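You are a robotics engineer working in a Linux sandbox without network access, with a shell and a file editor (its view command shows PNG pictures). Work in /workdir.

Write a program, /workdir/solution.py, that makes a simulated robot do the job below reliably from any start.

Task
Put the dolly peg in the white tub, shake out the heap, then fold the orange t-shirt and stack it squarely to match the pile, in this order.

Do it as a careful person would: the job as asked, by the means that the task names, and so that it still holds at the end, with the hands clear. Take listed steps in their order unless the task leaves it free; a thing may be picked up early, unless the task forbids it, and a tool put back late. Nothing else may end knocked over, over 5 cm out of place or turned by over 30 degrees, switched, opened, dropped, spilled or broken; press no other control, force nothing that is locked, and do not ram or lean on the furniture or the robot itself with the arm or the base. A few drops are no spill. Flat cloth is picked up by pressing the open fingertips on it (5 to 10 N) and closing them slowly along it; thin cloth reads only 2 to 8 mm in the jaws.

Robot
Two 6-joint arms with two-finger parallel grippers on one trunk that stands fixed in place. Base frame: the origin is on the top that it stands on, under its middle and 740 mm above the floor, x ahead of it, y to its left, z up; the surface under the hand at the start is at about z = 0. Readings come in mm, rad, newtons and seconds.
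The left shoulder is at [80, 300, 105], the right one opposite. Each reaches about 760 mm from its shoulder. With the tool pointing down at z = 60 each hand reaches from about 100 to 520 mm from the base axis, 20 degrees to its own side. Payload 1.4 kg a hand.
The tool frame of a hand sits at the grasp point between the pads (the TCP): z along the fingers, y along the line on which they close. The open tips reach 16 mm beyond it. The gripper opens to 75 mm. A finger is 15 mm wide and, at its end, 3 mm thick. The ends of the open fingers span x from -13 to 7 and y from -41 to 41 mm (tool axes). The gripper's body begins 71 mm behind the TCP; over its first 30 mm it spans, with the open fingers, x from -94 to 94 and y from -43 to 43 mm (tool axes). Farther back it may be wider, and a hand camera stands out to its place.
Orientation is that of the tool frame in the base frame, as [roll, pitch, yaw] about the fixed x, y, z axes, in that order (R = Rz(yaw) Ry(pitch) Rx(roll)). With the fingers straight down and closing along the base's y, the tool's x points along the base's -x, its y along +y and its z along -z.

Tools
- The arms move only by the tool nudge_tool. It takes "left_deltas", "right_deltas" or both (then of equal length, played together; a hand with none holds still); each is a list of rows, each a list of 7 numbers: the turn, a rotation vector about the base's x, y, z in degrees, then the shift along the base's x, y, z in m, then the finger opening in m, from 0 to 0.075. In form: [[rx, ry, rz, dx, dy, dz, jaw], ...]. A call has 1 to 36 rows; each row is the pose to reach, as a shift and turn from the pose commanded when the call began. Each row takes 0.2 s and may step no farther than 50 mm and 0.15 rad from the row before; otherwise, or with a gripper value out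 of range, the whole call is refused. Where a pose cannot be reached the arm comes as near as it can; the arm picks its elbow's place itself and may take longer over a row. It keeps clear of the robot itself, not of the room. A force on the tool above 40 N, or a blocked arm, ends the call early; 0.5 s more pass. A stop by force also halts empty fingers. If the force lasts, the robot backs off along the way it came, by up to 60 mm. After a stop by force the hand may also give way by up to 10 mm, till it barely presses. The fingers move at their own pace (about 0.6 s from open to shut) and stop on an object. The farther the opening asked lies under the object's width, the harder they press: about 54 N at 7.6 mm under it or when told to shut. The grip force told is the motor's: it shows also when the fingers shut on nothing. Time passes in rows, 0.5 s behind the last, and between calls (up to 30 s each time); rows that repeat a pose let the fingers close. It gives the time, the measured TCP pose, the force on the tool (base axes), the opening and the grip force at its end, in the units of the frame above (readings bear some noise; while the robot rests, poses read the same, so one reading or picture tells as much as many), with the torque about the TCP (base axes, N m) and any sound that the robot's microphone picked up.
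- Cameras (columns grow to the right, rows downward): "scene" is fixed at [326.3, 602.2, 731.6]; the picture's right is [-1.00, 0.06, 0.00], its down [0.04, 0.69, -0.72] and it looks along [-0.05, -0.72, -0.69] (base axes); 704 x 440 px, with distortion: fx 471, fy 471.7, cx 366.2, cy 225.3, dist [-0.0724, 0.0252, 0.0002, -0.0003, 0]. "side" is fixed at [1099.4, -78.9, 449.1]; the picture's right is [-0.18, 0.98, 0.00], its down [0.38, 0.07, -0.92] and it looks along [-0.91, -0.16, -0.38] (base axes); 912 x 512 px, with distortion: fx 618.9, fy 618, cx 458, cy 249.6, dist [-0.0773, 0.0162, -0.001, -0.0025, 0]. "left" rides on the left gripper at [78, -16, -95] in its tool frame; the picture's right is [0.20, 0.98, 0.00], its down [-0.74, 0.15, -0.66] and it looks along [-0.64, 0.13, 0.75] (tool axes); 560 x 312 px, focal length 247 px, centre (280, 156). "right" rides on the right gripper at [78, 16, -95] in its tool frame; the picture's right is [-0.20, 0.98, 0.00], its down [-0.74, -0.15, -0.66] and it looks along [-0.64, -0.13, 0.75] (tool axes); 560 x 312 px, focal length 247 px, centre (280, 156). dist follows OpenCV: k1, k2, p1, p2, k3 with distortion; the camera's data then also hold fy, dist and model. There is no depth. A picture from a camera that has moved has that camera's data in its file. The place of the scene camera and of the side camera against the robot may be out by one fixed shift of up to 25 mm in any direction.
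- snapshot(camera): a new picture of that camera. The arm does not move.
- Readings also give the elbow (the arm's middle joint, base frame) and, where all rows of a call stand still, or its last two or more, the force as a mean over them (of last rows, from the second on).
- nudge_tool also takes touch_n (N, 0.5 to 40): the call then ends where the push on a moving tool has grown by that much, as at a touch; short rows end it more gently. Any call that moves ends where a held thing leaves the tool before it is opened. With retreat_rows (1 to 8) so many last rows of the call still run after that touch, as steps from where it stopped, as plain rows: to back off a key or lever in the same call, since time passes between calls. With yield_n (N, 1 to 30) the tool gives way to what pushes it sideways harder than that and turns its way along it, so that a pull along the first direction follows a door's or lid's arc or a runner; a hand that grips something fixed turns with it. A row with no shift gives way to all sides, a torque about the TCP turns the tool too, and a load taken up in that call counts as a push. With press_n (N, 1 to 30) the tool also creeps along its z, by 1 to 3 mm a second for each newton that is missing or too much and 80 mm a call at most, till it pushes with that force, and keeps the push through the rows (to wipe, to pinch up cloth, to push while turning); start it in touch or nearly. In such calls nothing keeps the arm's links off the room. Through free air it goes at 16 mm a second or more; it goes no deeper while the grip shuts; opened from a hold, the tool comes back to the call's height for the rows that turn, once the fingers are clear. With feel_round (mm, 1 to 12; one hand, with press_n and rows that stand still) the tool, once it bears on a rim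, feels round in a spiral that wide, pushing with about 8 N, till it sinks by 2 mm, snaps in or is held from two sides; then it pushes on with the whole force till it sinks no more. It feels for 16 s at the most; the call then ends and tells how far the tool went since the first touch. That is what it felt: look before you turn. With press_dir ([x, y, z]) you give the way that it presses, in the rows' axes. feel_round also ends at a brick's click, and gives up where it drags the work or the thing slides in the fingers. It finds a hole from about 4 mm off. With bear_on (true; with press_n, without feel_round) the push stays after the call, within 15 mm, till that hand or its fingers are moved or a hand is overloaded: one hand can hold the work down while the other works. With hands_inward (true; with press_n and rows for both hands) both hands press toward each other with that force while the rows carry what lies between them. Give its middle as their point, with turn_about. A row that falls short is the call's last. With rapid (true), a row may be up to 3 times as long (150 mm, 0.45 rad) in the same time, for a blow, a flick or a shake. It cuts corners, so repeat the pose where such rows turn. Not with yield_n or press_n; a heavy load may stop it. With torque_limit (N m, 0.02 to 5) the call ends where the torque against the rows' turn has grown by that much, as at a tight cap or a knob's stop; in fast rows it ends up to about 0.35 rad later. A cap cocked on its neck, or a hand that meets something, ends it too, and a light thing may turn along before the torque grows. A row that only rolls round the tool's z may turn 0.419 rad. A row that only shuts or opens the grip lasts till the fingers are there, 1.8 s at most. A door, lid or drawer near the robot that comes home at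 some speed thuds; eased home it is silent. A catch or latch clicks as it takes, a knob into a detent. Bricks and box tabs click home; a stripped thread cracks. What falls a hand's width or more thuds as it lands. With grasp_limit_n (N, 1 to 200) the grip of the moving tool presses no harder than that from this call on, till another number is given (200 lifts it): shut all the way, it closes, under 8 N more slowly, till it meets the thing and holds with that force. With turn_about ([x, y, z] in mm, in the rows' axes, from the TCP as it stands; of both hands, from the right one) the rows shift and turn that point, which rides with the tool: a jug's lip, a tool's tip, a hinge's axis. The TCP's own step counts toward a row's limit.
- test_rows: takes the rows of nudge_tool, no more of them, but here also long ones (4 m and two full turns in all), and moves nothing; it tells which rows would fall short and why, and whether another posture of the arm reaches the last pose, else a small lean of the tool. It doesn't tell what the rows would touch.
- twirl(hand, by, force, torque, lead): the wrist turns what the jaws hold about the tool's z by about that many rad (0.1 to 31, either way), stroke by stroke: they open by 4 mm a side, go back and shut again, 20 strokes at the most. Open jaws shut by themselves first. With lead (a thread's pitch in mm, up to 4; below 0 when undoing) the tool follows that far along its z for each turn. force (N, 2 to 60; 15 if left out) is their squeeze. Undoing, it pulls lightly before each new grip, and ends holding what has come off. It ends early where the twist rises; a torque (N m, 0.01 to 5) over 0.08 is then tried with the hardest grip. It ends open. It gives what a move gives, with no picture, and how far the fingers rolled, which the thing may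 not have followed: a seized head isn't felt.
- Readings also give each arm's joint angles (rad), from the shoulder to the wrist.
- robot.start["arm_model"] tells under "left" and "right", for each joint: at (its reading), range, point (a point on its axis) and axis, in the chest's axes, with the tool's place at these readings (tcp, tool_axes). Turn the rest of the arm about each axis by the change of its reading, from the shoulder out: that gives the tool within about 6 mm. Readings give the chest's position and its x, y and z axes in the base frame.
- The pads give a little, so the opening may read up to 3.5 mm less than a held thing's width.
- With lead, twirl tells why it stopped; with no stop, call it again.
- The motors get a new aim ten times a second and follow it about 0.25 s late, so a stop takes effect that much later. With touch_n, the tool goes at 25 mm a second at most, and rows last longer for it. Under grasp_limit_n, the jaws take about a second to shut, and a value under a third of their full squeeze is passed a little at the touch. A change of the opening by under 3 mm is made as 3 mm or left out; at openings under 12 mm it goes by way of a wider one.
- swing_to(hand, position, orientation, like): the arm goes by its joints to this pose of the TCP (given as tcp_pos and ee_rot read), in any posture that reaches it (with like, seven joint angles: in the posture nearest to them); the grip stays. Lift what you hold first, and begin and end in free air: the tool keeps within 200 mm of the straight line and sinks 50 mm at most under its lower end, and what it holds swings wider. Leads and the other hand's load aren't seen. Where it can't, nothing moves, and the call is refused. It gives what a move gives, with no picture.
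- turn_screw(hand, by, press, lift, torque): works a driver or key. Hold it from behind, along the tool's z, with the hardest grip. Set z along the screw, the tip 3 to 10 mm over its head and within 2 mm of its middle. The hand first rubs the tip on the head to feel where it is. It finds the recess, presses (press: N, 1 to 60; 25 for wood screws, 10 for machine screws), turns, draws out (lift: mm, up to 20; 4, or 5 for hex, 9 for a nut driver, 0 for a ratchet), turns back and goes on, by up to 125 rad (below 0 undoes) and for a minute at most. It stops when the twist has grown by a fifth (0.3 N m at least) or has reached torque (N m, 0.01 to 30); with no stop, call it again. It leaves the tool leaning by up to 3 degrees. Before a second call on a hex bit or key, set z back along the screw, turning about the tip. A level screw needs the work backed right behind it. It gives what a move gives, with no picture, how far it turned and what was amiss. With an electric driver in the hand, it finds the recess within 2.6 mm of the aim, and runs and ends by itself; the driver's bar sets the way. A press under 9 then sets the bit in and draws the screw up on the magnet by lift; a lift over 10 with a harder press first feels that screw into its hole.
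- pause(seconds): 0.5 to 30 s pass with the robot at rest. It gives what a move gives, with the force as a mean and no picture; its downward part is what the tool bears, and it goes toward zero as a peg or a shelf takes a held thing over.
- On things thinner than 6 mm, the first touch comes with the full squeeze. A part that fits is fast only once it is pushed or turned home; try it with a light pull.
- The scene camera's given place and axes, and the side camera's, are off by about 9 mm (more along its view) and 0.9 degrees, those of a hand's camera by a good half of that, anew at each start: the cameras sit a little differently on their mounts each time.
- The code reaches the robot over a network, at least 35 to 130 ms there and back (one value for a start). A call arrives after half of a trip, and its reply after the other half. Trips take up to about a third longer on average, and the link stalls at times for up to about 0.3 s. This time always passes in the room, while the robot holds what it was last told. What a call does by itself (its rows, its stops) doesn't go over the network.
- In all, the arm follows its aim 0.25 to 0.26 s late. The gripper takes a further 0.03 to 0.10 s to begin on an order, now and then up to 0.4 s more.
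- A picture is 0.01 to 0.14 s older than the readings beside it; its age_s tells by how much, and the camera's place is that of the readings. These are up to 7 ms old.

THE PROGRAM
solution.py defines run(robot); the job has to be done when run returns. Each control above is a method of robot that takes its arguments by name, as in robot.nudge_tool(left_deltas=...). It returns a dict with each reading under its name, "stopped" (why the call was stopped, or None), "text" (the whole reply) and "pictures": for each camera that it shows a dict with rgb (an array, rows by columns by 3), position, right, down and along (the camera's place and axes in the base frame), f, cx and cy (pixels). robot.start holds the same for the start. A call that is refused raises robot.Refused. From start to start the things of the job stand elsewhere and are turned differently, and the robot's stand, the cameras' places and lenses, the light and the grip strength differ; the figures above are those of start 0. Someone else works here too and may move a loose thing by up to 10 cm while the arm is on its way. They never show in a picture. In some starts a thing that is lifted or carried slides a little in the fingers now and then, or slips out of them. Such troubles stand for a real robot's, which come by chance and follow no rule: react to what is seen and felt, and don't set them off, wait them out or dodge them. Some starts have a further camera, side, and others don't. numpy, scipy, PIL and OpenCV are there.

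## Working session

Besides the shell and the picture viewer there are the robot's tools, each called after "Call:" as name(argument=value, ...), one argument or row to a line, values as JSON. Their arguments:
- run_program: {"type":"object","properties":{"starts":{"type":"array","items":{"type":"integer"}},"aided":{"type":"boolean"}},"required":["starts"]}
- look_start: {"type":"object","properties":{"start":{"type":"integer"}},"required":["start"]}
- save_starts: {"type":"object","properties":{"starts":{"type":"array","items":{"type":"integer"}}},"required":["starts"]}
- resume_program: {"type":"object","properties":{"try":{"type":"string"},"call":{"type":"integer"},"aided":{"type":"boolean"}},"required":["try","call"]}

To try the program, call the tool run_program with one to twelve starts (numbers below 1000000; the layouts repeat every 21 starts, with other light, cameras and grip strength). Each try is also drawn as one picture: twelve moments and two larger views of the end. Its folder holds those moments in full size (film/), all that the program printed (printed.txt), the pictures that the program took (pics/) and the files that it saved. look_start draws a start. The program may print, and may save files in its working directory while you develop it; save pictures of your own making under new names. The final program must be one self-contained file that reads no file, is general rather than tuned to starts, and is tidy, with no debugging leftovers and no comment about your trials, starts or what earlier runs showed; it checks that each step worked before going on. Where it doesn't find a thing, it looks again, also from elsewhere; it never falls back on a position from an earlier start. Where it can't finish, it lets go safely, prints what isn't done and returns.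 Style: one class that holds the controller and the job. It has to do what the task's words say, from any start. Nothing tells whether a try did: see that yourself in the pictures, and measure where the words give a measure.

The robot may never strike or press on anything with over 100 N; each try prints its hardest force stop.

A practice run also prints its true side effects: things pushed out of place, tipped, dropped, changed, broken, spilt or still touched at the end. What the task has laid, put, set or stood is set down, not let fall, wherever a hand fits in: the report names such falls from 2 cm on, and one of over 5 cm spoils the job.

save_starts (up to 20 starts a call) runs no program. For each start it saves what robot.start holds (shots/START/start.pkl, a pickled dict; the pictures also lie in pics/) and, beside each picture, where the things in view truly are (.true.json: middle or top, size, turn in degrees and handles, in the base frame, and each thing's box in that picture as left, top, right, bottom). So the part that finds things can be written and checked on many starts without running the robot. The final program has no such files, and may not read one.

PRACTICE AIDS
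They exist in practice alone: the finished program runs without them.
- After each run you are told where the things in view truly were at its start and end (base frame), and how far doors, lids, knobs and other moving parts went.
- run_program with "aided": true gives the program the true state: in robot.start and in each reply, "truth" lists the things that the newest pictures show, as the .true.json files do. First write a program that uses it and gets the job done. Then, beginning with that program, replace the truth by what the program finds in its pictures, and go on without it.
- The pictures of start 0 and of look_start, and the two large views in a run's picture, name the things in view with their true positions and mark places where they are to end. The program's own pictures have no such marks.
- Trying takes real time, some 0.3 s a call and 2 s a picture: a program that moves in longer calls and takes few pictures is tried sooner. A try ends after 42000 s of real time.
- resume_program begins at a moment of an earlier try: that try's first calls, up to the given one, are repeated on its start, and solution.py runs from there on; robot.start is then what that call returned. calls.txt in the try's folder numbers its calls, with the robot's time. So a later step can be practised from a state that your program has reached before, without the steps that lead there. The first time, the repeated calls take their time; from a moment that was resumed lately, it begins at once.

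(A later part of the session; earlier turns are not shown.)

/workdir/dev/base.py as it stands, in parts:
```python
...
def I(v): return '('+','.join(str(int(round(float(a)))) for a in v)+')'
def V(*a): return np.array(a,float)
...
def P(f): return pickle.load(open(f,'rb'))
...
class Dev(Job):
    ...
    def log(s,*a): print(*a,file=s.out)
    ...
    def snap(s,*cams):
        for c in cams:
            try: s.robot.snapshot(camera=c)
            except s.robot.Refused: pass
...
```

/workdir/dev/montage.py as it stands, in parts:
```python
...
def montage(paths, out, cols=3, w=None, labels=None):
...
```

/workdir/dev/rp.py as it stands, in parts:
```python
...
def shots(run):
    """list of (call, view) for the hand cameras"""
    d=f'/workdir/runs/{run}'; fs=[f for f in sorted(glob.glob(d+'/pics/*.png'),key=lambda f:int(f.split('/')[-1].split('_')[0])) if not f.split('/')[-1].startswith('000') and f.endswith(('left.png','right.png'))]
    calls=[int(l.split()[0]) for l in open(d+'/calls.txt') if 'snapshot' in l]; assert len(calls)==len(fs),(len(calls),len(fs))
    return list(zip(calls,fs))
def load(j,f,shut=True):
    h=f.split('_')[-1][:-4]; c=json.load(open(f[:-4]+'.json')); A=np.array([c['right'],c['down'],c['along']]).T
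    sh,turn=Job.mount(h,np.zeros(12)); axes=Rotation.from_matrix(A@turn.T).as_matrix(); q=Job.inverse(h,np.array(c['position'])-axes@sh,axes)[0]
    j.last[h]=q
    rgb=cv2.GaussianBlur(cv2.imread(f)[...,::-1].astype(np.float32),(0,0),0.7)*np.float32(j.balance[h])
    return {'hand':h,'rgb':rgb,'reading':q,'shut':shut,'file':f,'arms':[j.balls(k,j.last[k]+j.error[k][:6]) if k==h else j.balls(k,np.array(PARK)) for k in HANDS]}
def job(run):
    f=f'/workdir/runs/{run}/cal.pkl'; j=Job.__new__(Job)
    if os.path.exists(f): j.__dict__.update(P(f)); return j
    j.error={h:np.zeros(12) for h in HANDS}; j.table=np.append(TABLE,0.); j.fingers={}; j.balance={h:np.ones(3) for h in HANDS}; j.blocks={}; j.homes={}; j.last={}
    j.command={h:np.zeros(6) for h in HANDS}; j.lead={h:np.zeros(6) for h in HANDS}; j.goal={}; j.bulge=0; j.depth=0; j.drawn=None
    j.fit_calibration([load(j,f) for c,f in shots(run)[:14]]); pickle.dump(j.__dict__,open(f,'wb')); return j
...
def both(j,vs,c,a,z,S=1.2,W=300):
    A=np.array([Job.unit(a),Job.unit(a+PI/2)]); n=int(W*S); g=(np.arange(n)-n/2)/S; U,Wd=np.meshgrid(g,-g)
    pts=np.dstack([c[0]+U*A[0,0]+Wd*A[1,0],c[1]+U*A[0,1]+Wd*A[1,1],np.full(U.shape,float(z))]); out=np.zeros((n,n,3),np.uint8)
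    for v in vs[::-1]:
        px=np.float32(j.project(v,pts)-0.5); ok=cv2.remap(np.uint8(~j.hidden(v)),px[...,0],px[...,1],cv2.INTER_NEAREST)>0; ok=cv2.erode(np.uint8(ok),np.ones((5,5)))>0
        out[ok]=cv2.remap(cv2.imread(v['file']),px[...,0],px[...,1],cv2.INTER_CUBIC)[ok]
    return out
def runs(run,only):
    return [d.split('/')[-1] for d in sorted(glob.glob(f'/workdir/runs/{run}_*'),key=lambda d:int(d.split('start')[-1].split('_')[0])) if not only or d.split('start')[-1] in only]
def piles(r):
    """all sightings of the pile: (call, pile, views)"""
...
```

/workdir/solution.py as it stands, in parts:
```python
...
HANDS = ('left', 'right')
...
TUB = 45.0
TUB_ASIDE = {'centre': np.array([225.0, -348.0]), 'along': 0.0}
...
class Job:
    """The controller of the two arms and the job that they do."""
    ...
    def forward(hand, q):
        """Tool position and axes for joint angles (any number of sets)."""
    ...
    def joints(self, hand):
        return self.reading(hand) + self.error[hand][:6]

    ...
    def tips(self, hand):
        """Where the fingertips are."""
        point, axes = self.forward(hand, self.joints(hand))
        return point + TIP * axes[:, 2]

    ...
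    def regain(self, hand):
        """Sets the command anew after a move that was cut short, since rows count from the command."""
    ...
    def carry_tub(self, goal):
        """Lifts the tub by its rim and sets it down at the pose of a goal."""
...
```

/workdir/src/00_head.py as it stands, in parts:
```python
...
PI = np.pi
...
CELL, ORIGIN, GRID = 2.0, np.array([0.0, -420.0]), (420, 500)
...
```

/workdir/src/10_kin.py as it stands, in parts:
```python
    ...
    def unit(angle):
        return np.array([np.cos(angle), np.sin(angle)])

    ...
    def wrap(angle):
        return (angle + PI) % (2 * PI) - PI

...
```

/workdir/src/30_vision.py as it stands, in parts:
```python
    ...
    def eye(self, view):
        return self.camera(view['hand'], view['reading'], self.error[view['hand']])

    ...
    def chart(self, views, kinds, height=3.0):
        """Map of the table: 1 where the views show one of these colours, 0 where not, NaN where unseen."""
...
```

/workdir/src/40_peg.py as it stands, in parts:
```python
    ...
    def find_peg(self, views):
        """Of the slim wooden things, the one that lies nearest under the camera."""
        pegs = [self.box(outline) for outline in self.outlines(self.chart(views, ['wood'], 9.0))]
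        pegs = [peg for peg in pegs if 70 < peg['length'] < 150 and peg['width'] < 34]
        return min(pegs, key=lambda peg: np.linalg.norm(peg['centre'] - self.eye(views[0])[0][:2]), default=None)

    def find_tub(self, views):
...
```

View /workdir/view/a.png

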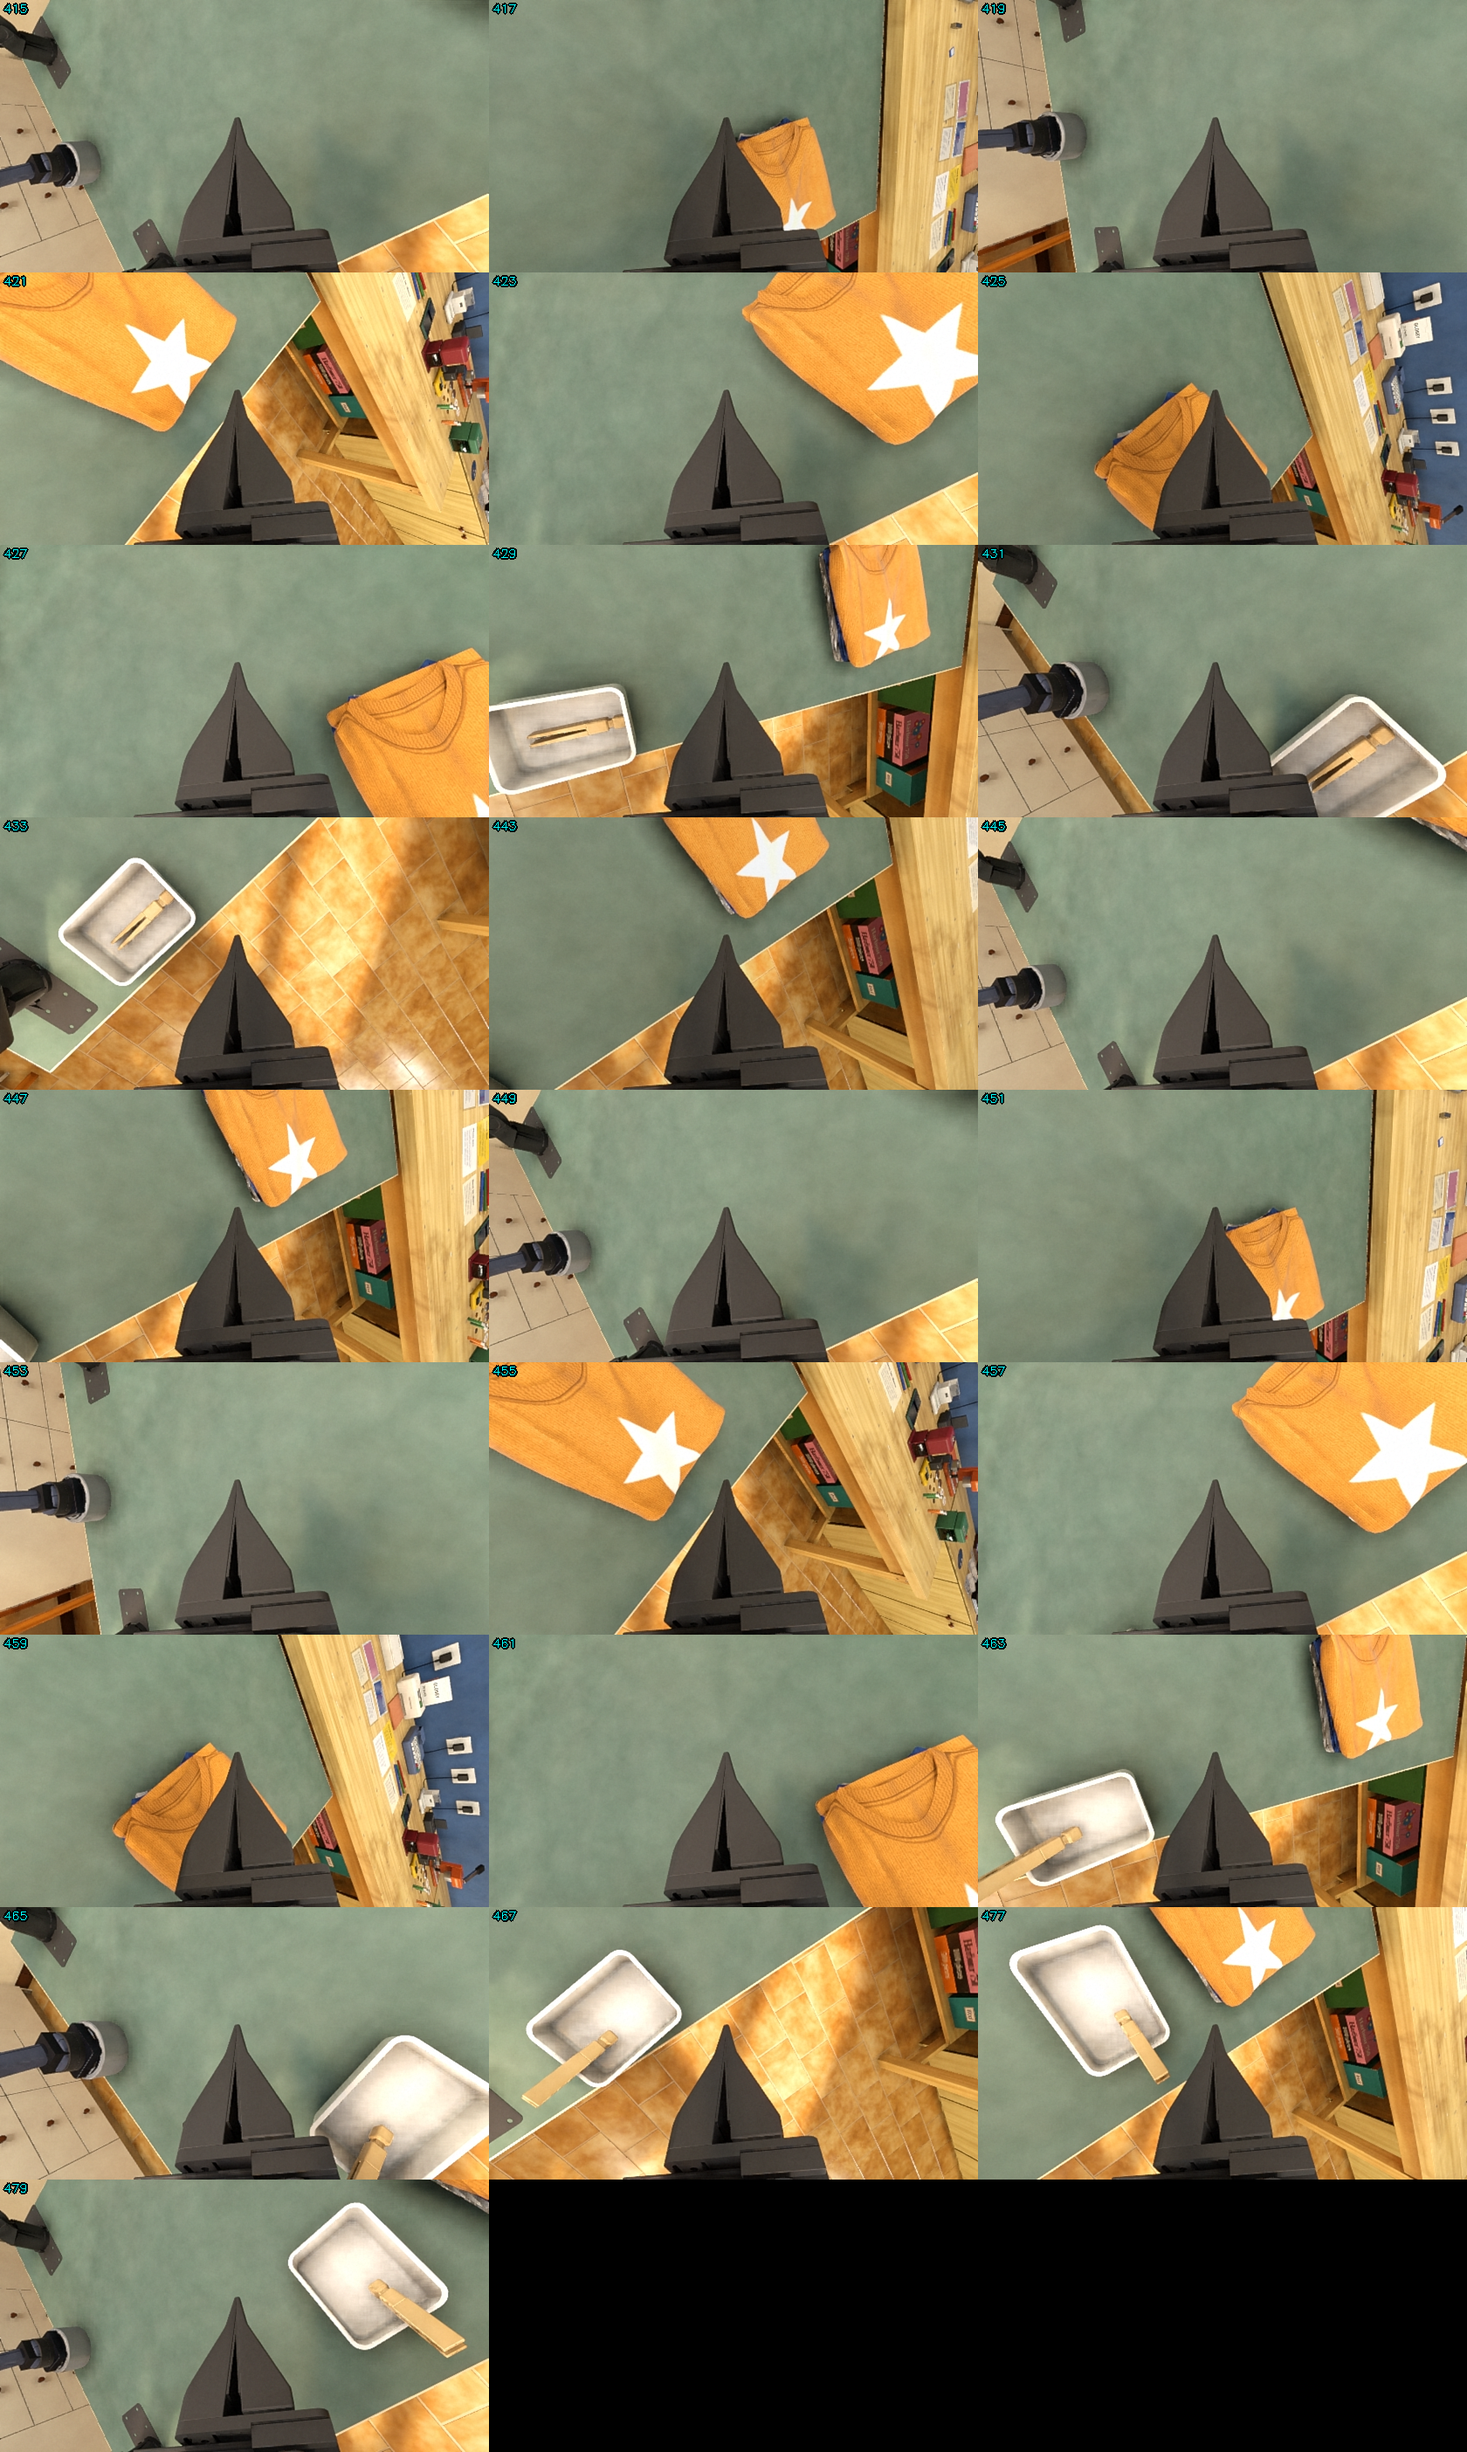

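View /workdir/view/pk.png

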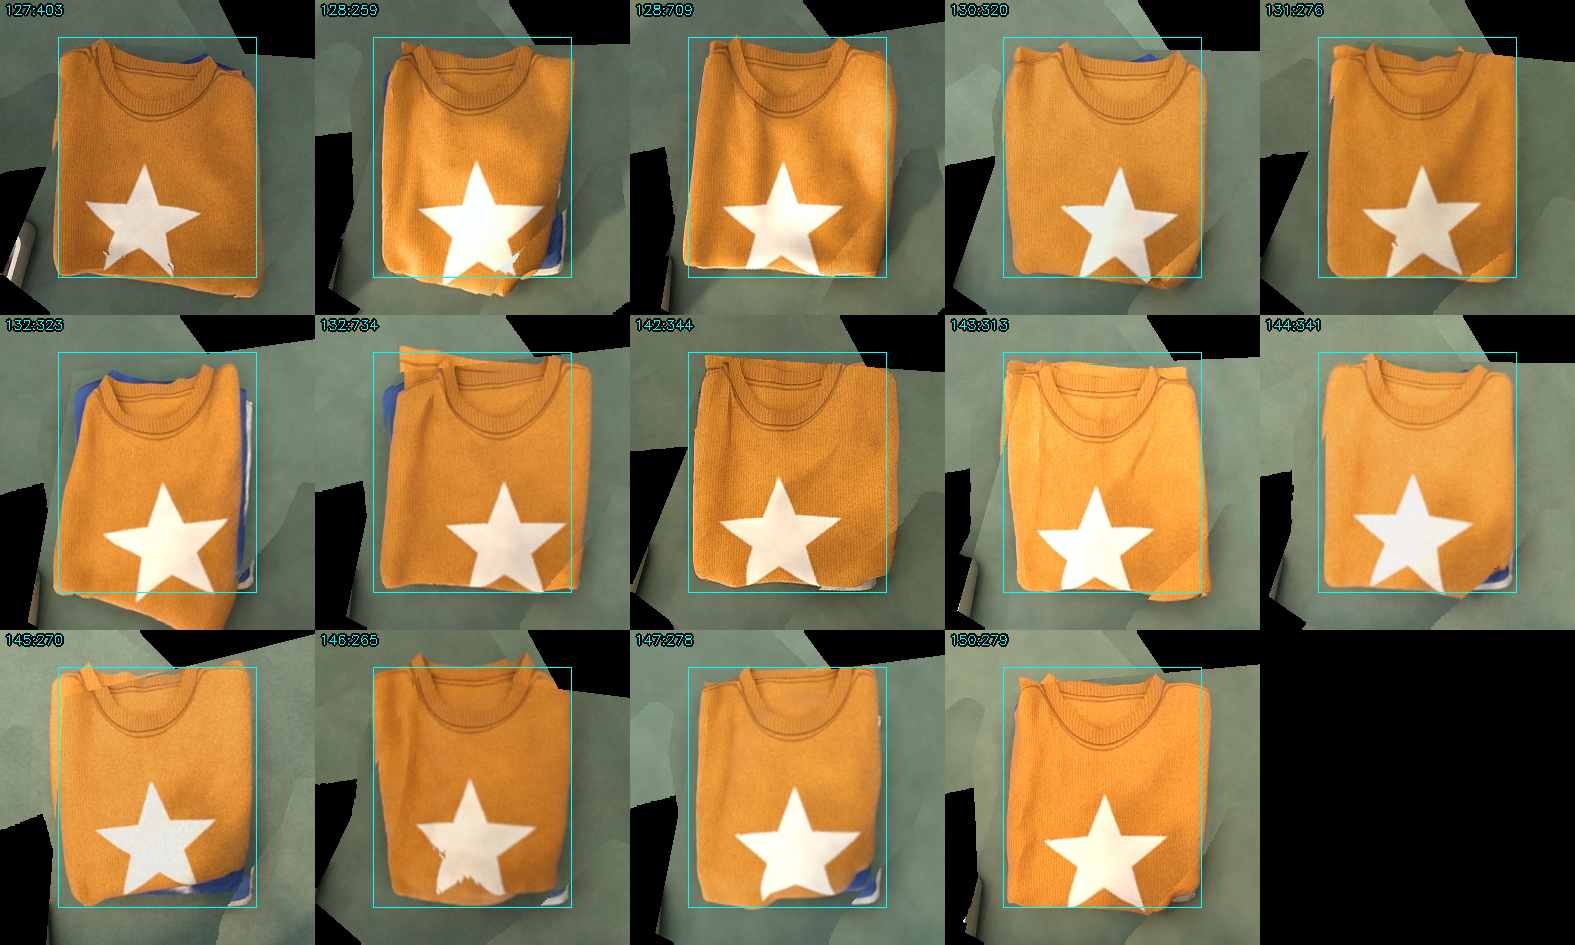

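View /workdir/view/ret.png

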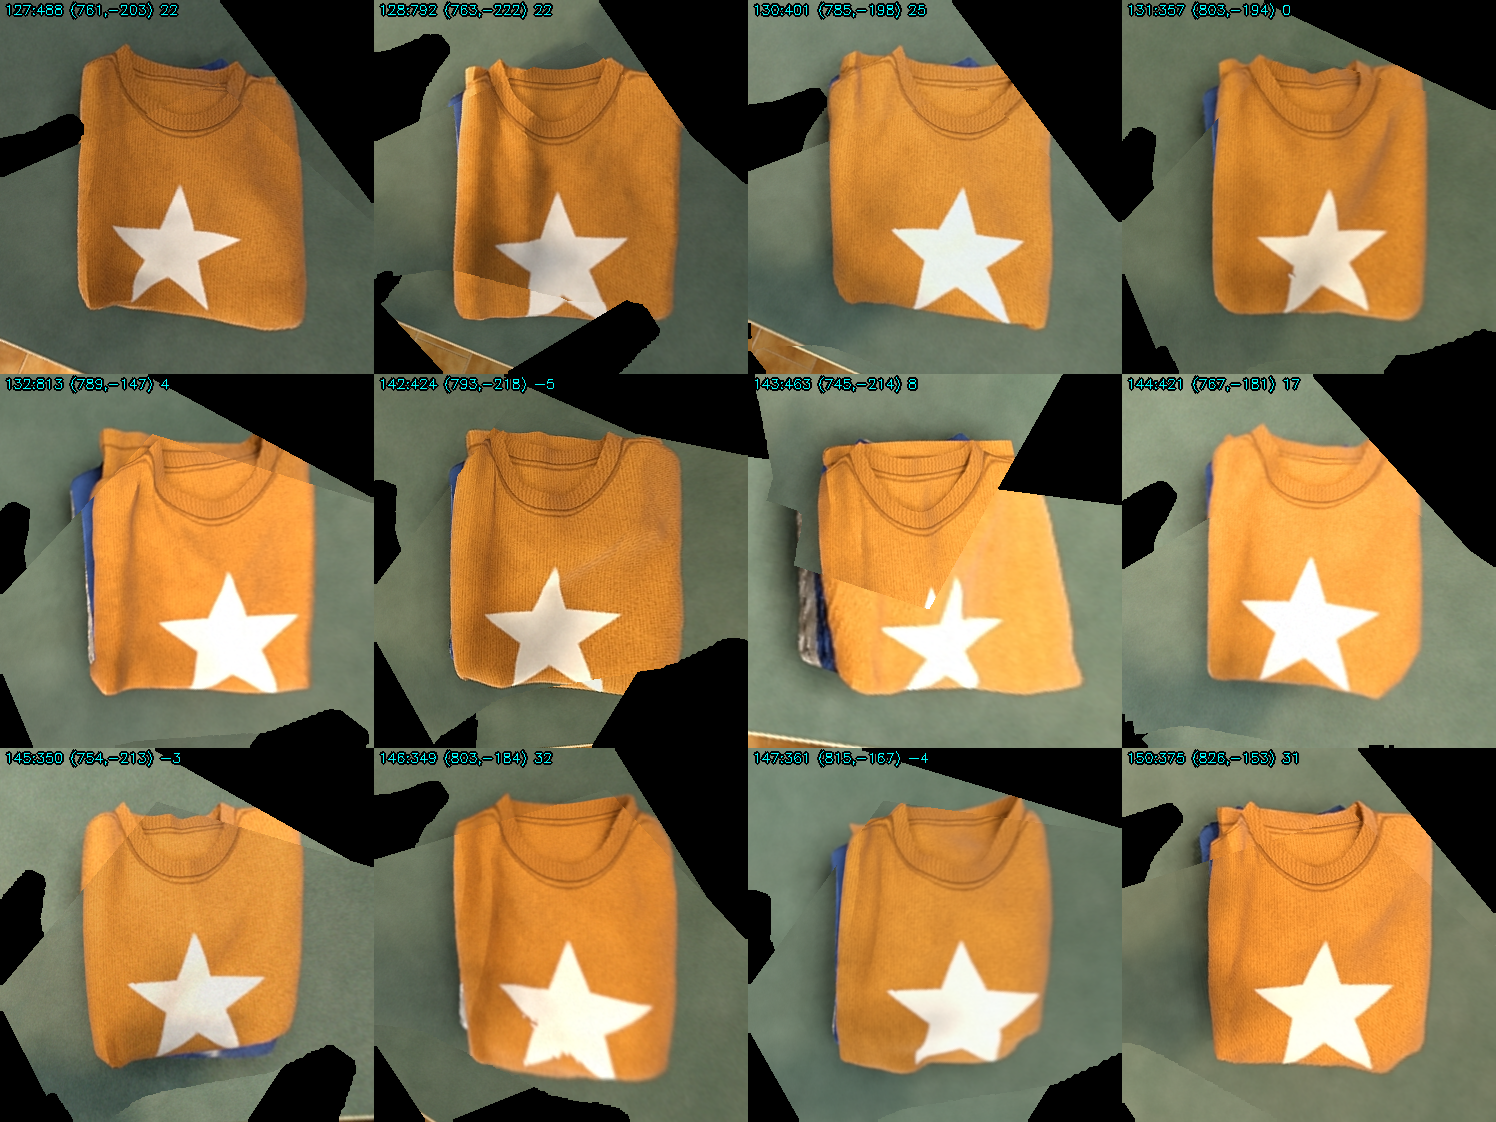

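```bash
cd /workdir; awk '$1>=395 && $1<=415' runs/062_start143/calls.txt | tr '\n' ';'; echo; cat > dev/tubs.py <<'E'
"""tubs.py RUN..: sightings of the tub after the peg is in, with the peg's place in the tub's axes"""
import sys; sys.path.insert(0,'/workdir/dev')
from rp import *
from multiprocessing import Pool
def one(r):
    j=job(r); S=shots(r); out=[]
    calls={int(l.split()[0]):float(l.split()[1]) for l in open(f'/workdir/runs/{r}/calls.txt')}
    for i in range(16,len(S)-1):
        (c0,f0),(c1,f1)=S[i],S[i+1]
        if not(f0.endswith('right.png') and f1.endswith('right.png') and c1-c0==2): continue
        nxt=S[i+2][0] if i+2<len(S) else c1+1
        if not (c1>110 and (6<=nxt-c1<=12 or i+2==len(S))): continue
        vs=[load(j,f0),load(j,f1)]; t=j.find_tub(vs); p=j.find_peg(vs)
        if not t or np.linalg.norm(j.eye(vs[0])[0][:2]-t['centre'])>(300 if t['centre'][0]>400 else 150): continue
        e=(t['along']+PI/4)%PI-PI/4; A=np.array([j.unit(e),j.unit(e+PI/2)])
        out.append(f"[{c1}]{I(t['centre'])} peg "+(f"{I(A@(p['centre']-t['centre']))}{np.degrees(j.wrap(2*(p['along']-e))/2):.0f}" if p else '-'))
    return r+' '+' | '.join(out)
if __name__=='__main__':
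    for l in Pool(6).map(one,[r for run in sys.argv[1:] for r in runs(run,[])]): print(l)
E
nproc; python3 dev/tubs.py 059 060 062
```

```text
395 576.4 s snapshot;396 578.2 s nudge_tool;397 578.3 s snapshot;398 580.6 s nudge_tool;399 580.6 s snapshot;400 582.5 s nudge_tool;401 583.2 s nudge_tool;402 584.7 s nudge_tool;403 590.6 s nudge_tool;404 594.9 s nudge_tool;405 596.4 s nudge_tool;406 597.5 s nudge_tool;407 598.8 s nudge_tool;408 601.1 s nudge_tool;409 601.2 s snapshot;410 603.0 s nudge_tool;411 603.0 s snapshot;412 604.9 s nudge_tool;413 605.0 s snapshot;414 606.7 s nudge_tool;415 606.8 s snapshot;
2
059_start100 [249](568,-292) peg (5,7)-1 | [412](573,-280) peg (4,6)-0
059_start101 [521](534,-272) peg - | [694](534,-259) peg -
059_start102 [249](536,-283) peg (4,-2)1 | [419](542,-273) peg (-6,0)-1
059_start103 [196](545,-282) peg (3,2)-1 | [360](545,-274) peg (-8,3)0
059_start104 [187](539,-249) peg (0,2)-1 | [362](535,-240) peg (1,1)-2
059_start105 [194](561,-260) peg (1,-3)-1 | [614](564,-249) peg (-3,-4)-3
059_start106 [262](531,-282) peg (0,-5)0 | [431](529,-273) peg (0,-2)-3
059_start107 [185](540,-270) peg (9,-4)-2 | [621](543,-254) peg (10,-3)-4
059_start108 [197](555,-234) peg (3,1)0 | [833](558,-222) peg (2,2)0
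059_start109 [247](548,-299) peg (0,-1)-1 | [425](211,-343) peg - | [437](551,-278) peg (-7,-2)-1
059_start110 [196](560,-255) peg (0,-3)0 | [386](563,-245) peg (0,-2)-4
059_start111 [197](559,-283) peg (4,-1)-1 | [360](565,-269) peg (-7,-4)-1
060_start112 [192](530,-282) peg (0,0)0 | [359](531,-272) peg (-4,1)0
060_start113 [196](565,-297) peg (3,-6)-4 | [390](568,-288) peg -
060_start114 [247](554,-322) peg (1,-2)1 | [421](558,-314) peg (2,-6)-3
060_start115 [224](549,-267) peg (0,-2)-1 | [395](335,-325) peg (-4,7)5 | [407](548,-260) peg (-3,7)4
060_start116 [299](547,-298) peg (3,-6)2 | [930](546,-293) peg (-5,-8)-1
060_start117 [252](551,-295) peg (-1,-5)0 | [951](270,-340) peg (-8,-12)-1 | [963](558,-280) peg (-8,-5)-3
060_start118 [192](548,-258) peg (2,-5)-1 | [368](544,-251) peg (-5,-6)-3
060_start119 [198](547,-288) peg (-4,-3)0 | [377](545,-281) peg (-3,-6)-2
060_start120 [243](544,-282) peg (3,3)-1 | [965](546,-269) peg (-3,4)-3
060_start125 [268](540,-243) peg (9,2)-1 | [456](540,-233) peg (10,2)-3
060_start126 [195](558,-262) peg (-5,-9)0 | [395](561,-250) peg (-5,-12)-7
060_start129 [218](558,-229) peg (6,-3)0 | [441](563,-216) peg (4,-2)0
062_start127 [308](530,-280) peg (0,-3)0 | [502](525,-272) peg (-6,-3)0
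062_start128 [185](541,-268) peg (9,-3)-1 | [806](545,-257) peg (-8,23)-0
062_start130 [246](549,-300) peg (4,-3)1 | [415](552,-293) peg (3,-2)1
062_start131 [202](559,-255) peg (-2,-2)-1 | [370](561,-244) peg (-6,-2)-3
062_start132 [197](556,-290) peg (3,-2)-0 | [827](563,-278) peg (5,1)-3
062_start142 [270](569,-294) peg (-5,-6)5 | [438](576,-283) peg (-3,-6)5
062_start143 [239](536,-270) peg (12,3)0 | [433](225,-347) peg (15,-8)0 | [467](260,-354) peg (-46,-24)23 | [479](539,-260) peg (-73,-14)3
062_start144 [267](539,-288) peg (-2,-3)-1 | [435](539,-273) peg (-4,-3)-4
062_start145 [196](546,-279) peg (4,-1)-1 | [364](552,-270) peg (3,-1)-2
062_start146 [191](540,-246) peg (-1,-1)-1 | [373](540,-234) peg (-3,-1)-3
062_start147 [194](559,-261) peg (-1,-1)0 | [375](562,-246) peg (-7,-2)-1
062_start150 [195](560,-236) peg (5,-5)1 | [389](565,-227) peg (2,-6)0
```

```bash
cd /workdir; cat > dev/x143.py <<'E'
import sys,traceback; sys.path.insert(0,'/workdir/dev')
import base
from base import *
def adopt(j,run,call):
    j.__dict__.update({k:v for k,v in P(f'/workdir/runs/{run}/cal.pkl').items() if k in ('error','table','fingers','balance')})
    for h in HANDS: j.jaw[h]=0.0; j.goal[h]=j.command[h]+j.error[h][:6]; j.regain(h)
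    out=P(f'/workdir/runs/{run}/piles.pkl'); j.blocks['pile']=[p for c,p,f in out if c<=call][-1]
    j.blocks['tub']={**TUB_ASIDE,'length':150,'width':110,'height':TUB}
class D(Dev):
    def send(s,commands,jaws,**o):
        try: Dev.send(s,commands,jaws,**o)
        finally:
            if 'right' in commands and s.tips('right')[2]<100:
                s.snap('scene'); T={t['name']:t for t in s.truth or []}; s.snap('right'); T.update({t['name']:t for t in s.truth or []})
                s.log('   TIPS',I(s.tips('right')),'axes z',s.forward('right',s.joints('right'))[1][:,2],'y',s.forward('right',s.joints('right'))[1][:,1],'grip',s.state['right_gripper_force'],*[f"{n} {I(t['centre'])} {t.get('yaw',0):.0f}" for n,t in T.items() if n in('white tub','dolly peg')])
    def at_rim(s,tub,reach,h):
        if h==140: s.log('SEEN',I(tub['centre']),round(np.degrees(tub['along'])),I([tub['length'],tub['width']]))
        return Job.at_rim(s,tub,reach,h)
def run(robot):
    j=D(robot); adopt(j,'062_start143',399)
    j.carry_tub({'centre':V(536,-270),'along':PI/2})
E
cp dev/x143.py solution.py; python3 - <<'E'
import sys; sys.path.insert(0,'/workdir/dev')
from rp import *
r='062_start143'; S=[(c,f) for c,f in shots(r) if 385<=c<=400]; j=job(r)
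for (c0,f0),(c1,f1) in zip(S,S[1:]):
    if c1-c0==2:
        vs=[load(j,f0),load(j,f1)]; t=j.find_tub(vs); p=j.find_peg(vs)
        print(c1,t and (I(t['centre']),round(np.degrees(t['along'])),I([t['length'],t['width']])),p and (I(p['centre']),round(np.degrees(p['along'])),I([p['length'],p['width']])))
for r in runs('062',[])+runs('060',[]):
    L=[l.split() for l in open(f'/workdir/runs/{r}/calls.txt')]; t=[float(l[1]) for l in L]
    print(r,[round(b-a,1) for a,b in zip(t[-12:],t[-11:])][:7])
E
```

```text
397 None None
399 ('(225,-347)', 179, '(159,110)') ('(239,-350)', 176, '(112,21)')
062_start127 [1.5, 3.8, 3.9, 1.4, 1.2, 1.4, 2.6]
062_start128 [1.5, 4.0, 4.1, 1.5, 1.2, 1.3, 2.5]
062_start130 [1.5, 4.0, 4.1, 1.5, 2.1, 1.3, 2.6]
062_start131 [1.6, 3.7, 4.7, 1.4, 2.4, 1.3, 2.3]
062_start132 [1.6, 4.3, 4.3, 1.5, 1.2, 1.3, 2.6]
062_start142 [1.5, 4.3, 4.0, 1.5, 1.2, 1.5, 2.7]
062_start143 [1.5, 4.2, 3.7, 1.4, 2.0, 1.3, 2.4]
062_start144 [1.4, 4.5, 4.1, 1.5, 1.1, 1.3, 2.4]
062_start145 [1.5, 4.0, 4.4, 1.6, 1.2, 1.4, 2.4]
062_start146 [1.5, 4.4, 4.1, 1.5, 1.2, 1.4, 2.4]
062_start147 [1.4, 3.8, 4.5, 1.5, 1.1, 1.4, 2.5]
062_start150 [1.5, 3.8, 4.7, 1.5, 1.7, 1.4, 2.4]
060_start112 [1.6, 4.0, 3.9, 1.5, 1.2, 1.4, 2.4]
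060_start113 [1.4, 4.0, 4.4, 1.5, 1.1, 1.3, 2.3]
060_start114 [1.5, 4.3, 4.3, 1.5, 1.1, 1.3, 2.4]
060_start115 [1.5, 4.4, 3.2, 1.6, 1.2, 1.5, 2.6]
060_start116 [1.4, 4.0, 3.9, 1.5, 1.1, 1.3, 2.6]
060_start117 [1.7, 4.5, 4.0, 1.5, 1.1, 1.3, 2.3]
060_start118 [1.5, 3.8, 4.3, 1.5, 1.2, 1.3, 2.4]
060_start119 [1.5, 4.3, 4.5, 1.6, 1.2, 1.3, 2.5]
060_start120 [1.5, 4.0, 3.9, 1.5, 1.2, 1.4, 2.6]
060_start125 [1.5, 4.3, 4.2, 1.5, 1.2, 1.2, 2.4]
060_start126 [1.5, 4.2, 4.5, 1.4, 1.2, 1.5, 2.4]
060_start129 [1.5, 3.8, 4.7, 1.5, 1.2, 1.3, 2.4]
```

Call:
resume_program(
  try="062_start143",
  call=399,
  aided=true,
)

```text
start 143: the program ran to its end; ended at 651 s after 75 calls; force stops 0; side effects: none; picture: runs/063_start143/film.png
truly, at the start (base frame, mm): dolly peg middle [458.0, -271.0, 9.0], turned 7.0 degrees; dolly tub top [545.0, -275.0, 4.0], turned 1.0 degrees; orange t-shirt middle [236.0, -197.0, 32.0], its own corners (two of the hem, then the upper outer ends) [[240.0, -276.0, 1.0], [231.0, -204.0, 1.0], [334.0, -148.0, 1.0], [159.0, -252.0, 1.0]], the middle of its top edge [258.0, -113.0, 5.0], 21% lying open; white tub middle [545.0, -275.0, 23.0], turned 1.0 degrees; folded blue t-shirt middle [748.0, -221.0, 31.0], turned 20.0 degrees; folded white t-shirt middle [753.0, -218.0, 10.0], turned 17.0 degrees
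truly, at the end (base frame, mm): dolly peg middle [520.0, -314.0, 43.0], turned -89.0 degrees; dolly tub top [549.0, -263.0, 4.0], turned 1.0 degrees; orange t-shirt middle [750.0, -227.0, 54.0], its own corners (two of the hem, then the upper outer ends) [[709.0, -117.0, 43.0], [753.0, -131.0, 43.0], [727.0, -251.0, 48.0], [781.0, -170.0, 52.0]], the middle of its top edge [721.0, -126.0, 57.0], 28% lying open; white tub middle [549.0, -263.0, 23.0], turned 1.0 degrees; folded blue t-shirt middle [747.0, -214.0, 31.0], turned 11.0 degrees; folded white t-shirt middle [749.0, -211.0, 10.0], turned 8.0 degrees
```

```bash
cd /workdir; cp backup/solution_062.py solution.py; grep -v -e '^\[[0-9]*\] swing' -e 'travel<' runs/063_start143/log.txt | cut -c1-230; python3 - <<'E'
import cv2,glob,sys,json; sys.path.insert(0,'/workdir/dev')
from rp import *
d='/workdir/runs/063_start143'; fs=sorted(glob.glob(d+'/p*_scene.png'))[:16]; ims=[]
p=json.load(open('/workdir/runs/062_start143/pics/000_scene.json')); e=V(280,-345,40)-p['position']; z=e@p['along']; c=(float(p['cx']+p['f']*(e@p['right'])/z),float(p['cy']+p['f']*(e@p['down'])/z))
for f in fs: ims.append(cv2.resize(cv2.getRectSubPix(cv2.imread(f),(130,100),c),None,fx=3,fy=3,interpolation=cv2.INTER_CUBIC))
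montage(ims,'/workdir/view/a.png',4,None,[f.split('/')[-1][:4] for f in fs])
E
```

```text
[3] send<travel t=584/2  |r (329,-423,205) e(0,0,-1) F(-2,4,-2) w=0.0
SEEN (224,-346) 0 (158,110)
[5] send<carry_tub t=586/4  |r (294,-342,83) e(-3,-1,-2) F(0,0,1) w=48.2
   TIPS (294,-347,68) axes z [-0.01 -0.28 -0.96] y [ 1.    0.   -0.02] grip 0.1 dolly peg (252,-349,13) -93 white tub (241,-350,23) -91
[8] send<settle t=586/6  |r (302,-343,84) e(5,-2,-1) F(1,-1,-2) w=48.2
   TIPS (302,-348,69) axes z [ 0.02 -0.3  -0.95] y [ 1.   -0.01  0.02] grip 0.0 dolly peg (252,-349,13) -93 white tub (241,-350,23) -91
[11] send<carry_tub t=588/8  |r (295,-343,42) e(-2,-1,0) F(0,-1,4) w=48.6
   TIPS (294,-347,27) axes z [-0.01 -0.3  -0.95] y [ 1.   -0.01 -0.01] grip 0.2 dolly peg (252,-349,13) -93 white tub (241,-350,23) -91
[14] send<carry_tub t=594/15  |r (295,-341,40) e(-2,0,-2) F(0,0,6) w=20.5
   TIPS (295,-346,25) axes z [-0.01 -0.3  -0.95] y [ 1.   -0.   -0.01] grip 16.0 dolly peg (255,-352,13) -91 white tub (243,-350,23) -91
[17] send<carry_tub t=598/20  |r (528,-195,63) e(-3,2,6) F(1,1,1) w=0.0
   TIPS (533,-195,48) axes z [ 0.29  0.01 -0.96] y [-0.    1.    0.01] grip 0.1 dolly peg (222,-332,43) -171 white tub (276,-354,23) -82
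[20] send<carry_tub t=600/22  |r (533,-193,44) e(2,4,5) F(3,0,2) w=0.0
   TIPS (538,-193,29) axes z [ 0.31  0.01 -0.95] y [-0.01  1.    0.01] grip 0.2 dolly peg (222,-332,43) -171 white tub (276,-354,23) -82
[23] send<carry_tub t=601/24  |r (533,-192,41) e(2,5,2) F(1,0,1) w=29.9
   TIPS (538,-192,26) axes z [ 0.31  0.01 -0.95] y [-0.01  1.    0.01] grip 0.1 dolly peg (222,-332,43) -171 white tub (276,-354,23) -82
[26] send<rise t=603/26  |r (539,-193,168) e(8,4,-2) F(-1,1,-1) w=29.9
[27] send<travel t=605/28  |r (583,-317,205) e(5,-4,-9) F(7,-2,2) w=0.0
[29] send<travel t=607/29  |r (451,-247,195) e(-1,0,-7) F(4,-2,2) w=0.0
[31] send<travel t=609/31  |r (547,-297,215) e(-1,0,1) F(-5,2,-3) w=0.0
[33] send<travel t=611/33  |r (414,-238,200) e(-6,-1,-3) F(3,-2,1) w=0.0
[35] send<travel t=613/35  |r (553,-82,219) e(-2,3,5) F(-8,-1,-2) w=0.0
[37] send<travel t=615/37  |r (409,-77,194) e(-2,1,-6) F(6,1,0) w=0.0
[39] send<travel t=618/39  |r (701,-318,214) e(0,-7,0) F(-10,0,-3) w=0.0
[41] send<travel t=619/40  |r (577,-242,175) e(-1,2,-13) F(9,-2,1) w=0.0
[43] send<travel t=622/43  |r (694,-101,225) e(-1,9,8) F(-7,-1,-2) w=0.0
[45] send<travel t=624/44  |r (559,-89,189) e(0,-1,3) F(-3,1,0) w=0.0
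[47] send<travel t=626/46  |r (390,-283,211) e(5,-2,3) F(3,-1,2) w=0.0
[49] send<travel t=628/48  |r (240,-218,167) e(-4,1,1) F(2,0,2) w=0.0
[51] send<travel t=630/50  |r (355,-408,200) e(1,-4,-6) F(-2,3,-3) w=0.0
SEEN (261,-354) 8 (158,114)
[53] send<carry_tub t=632/52  |r (334,-340,85) e(1,-1,0) F(0,0,2) w=47.9
   TIPS (335,-345,70) axes z [ 0.05 -0.29 -0.96] y [0.99 0.15 0.01] grip 0.2 dolly peg (222,-332,43) -171 white tub (276,-354,23) -82
[56] send<carry_tub t=633/54  |r (334,-340,40) e(2,-2,-2) F(0,0,1) w=47.9
   TIPS (335,-345,25) axes z [ 0.05 -0.3  -0.95] y [0.99 0.14 0.01] grip 0.0 dolly peg (222,-332,43) -171 white tub (276,-354,23) -82
[59] send<carry_tub t=637/57  |r (335,-341,39) e(2,-2,-4) F(1,-1,3) w=2.9
   TIPS (336,-345,23) axes z [ 0.05 -0.3  -0.95] y [0.99 0.14 0.01] grip 16.4 dolly peg (222,-332,43) -171 white tub (276,-354,23) -82
[62] send<carry_tub t=641/64  |r (530,-193,64) e(-2,4,6) F(0,1,1) w=2.9
   TIPS (534,-192,48) axes z [ 0.29  0.02 -0.96] y [-0.    1.    0.02] grip 16.1 dolly peg (514,-315,49) -82 white tub (545,-264,33) 0
[65] send<carry_tub t=643/67  |r (536,-192,51) e(5,5,11) F(4,3,7) w=2.9
   TIPS (542,-192,35) axes z [ 0.32  0.02 -0.95] y [-0.02  1.    0.02] grip 15.9 dolly peg (520,-314,43) -89 white tub (549,-263,23) 1
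[68] send<carry_tub t=645/70  |r (537,-193,51) e(5,4,12) F(0,0,-1) w=29.9
   TIPS (542,-193,36) axes z [ 0.33  0.02 -0.95] y [-0.01  1.    0.02] grip 0.0 dolly peg (520,-314,43) -89 white tub (549,-263,23) 1
[71] send<rise t=646/73  |r (539,-190,169) e(8,7,-1) F(1,0,-1) w=29.9
[72] send<travel t=649/74  |r (581,-318,203) e(2,-5,-10) F(4,-1,1) w=0.0
[74] send<travel t=651/76  |r (450,-247,195) e(-2,0,-7) F(5,-2,1) w=0.0
```

View /workdir/view/a.png

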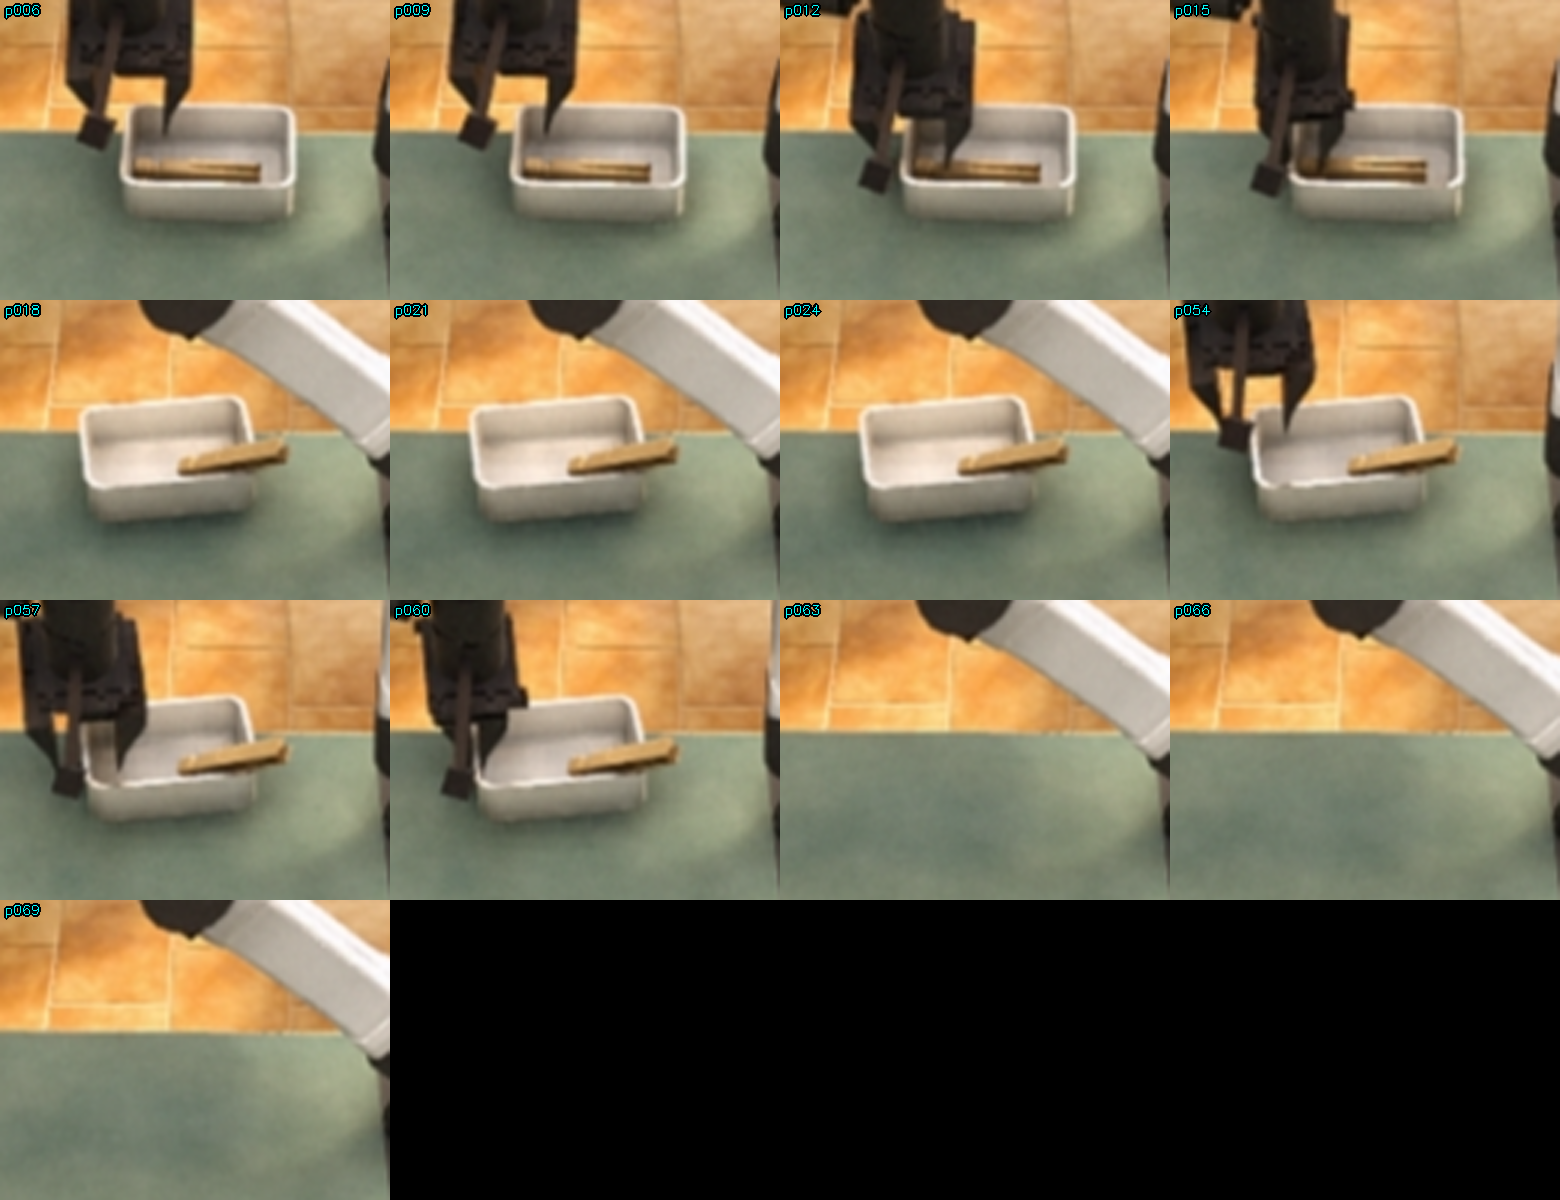

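```bash
cd /workdir; python3 - <<'E'
import sys; sys.path.insert(0,'/workdir/dev')
from rp import *
for r,n in (('059_start109',32),('060_start115',26),('060_start117',26)):
    L=[l.split() for l in open(f'/workdir/runs/{r}/calls.txt')]; t=[float(l[1]) for l in L]
    print(r,' '.join(f"{l[0]}{l[3][1] if l[3][0]=='s' else ''}:{b-a:.1f}" for l,a,b in zip(L[-n:],t[-n-1:],t[-n:])))
ims=[];labs=[]
for r in ('059_start101','060_start113','062_start128','059_start109'):
    j=job(r); S=shots(r); vs=[load(j,f) for c,f in S[-2:]]; t=j.find_tub(vs)
    ims.append(both(j,vs,t['centre'],0,13,1.5,240)); labs.append(r)
    c=np.nan_to_num(j.chart(vs,['wood'],9.0)); k=((t['centre']-ORIGIN)/CELL).astype(int)
    ims.append(cv2.cvtColor(cv2.resize(np.uint8(255*cv2.getRectSubPix(np.float32(c),(120,120),(float(k[0]),float(k[1]))))[::-1],(360,360)),cv2.COLOR_GRAY2BGR)); labs.append('')
montage(ims,'/workdir/view/a.png',4,None,labs)
E
```

```text
059_start109 407n:0.1 408:2.1 409n:0.1 410:1.8 411n:0.0 412:2.4 413n:0.1 414:1.8 415n:0.1 416:2.2 417n:0.1 418:1.8 419n:0.0 420:2.3 421n:0.1 422:2.0 423n:0.0 424:1.9 425n:0.0 426:1.9 427:0.7 428:1.5 429:3.8 430:4.0 431:1.5 432:1.1 433:1.3 434:2.6 435n:0.0 436:1.8 437n:0.1 438:2.3
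060_start115 383:0.9 384:1.5 385:4.6 386:3.4 387:1.2 388:1.1 389w:0.8 390:2.2 391n:0.1 392:1.7 393n:0.1 394:2.1 395n:0.1 396:2.6 397:0.8 398:1.5 399:4.4 400:3.2 401:1.6 402:1.2 403:1.5 404:2.6 405n:0.1 406:1.9 407n:0.1 408:2.3
060_start117 939n:0.0 940:1.8 941:0.8 942:1.4 943:4.3 944:2.7 945:1.1 946:0.9 947w:0.8 948:2.0 949n:0.0 950:1.4 951n:0.1 952:1.8 953:0.9 954:1.7 955:4.5 956:4.0 957:1.5 958:1.1 959:1.3 960:2.3 961n:0.1 962:1.8 963n:0.0 964:2.2
```

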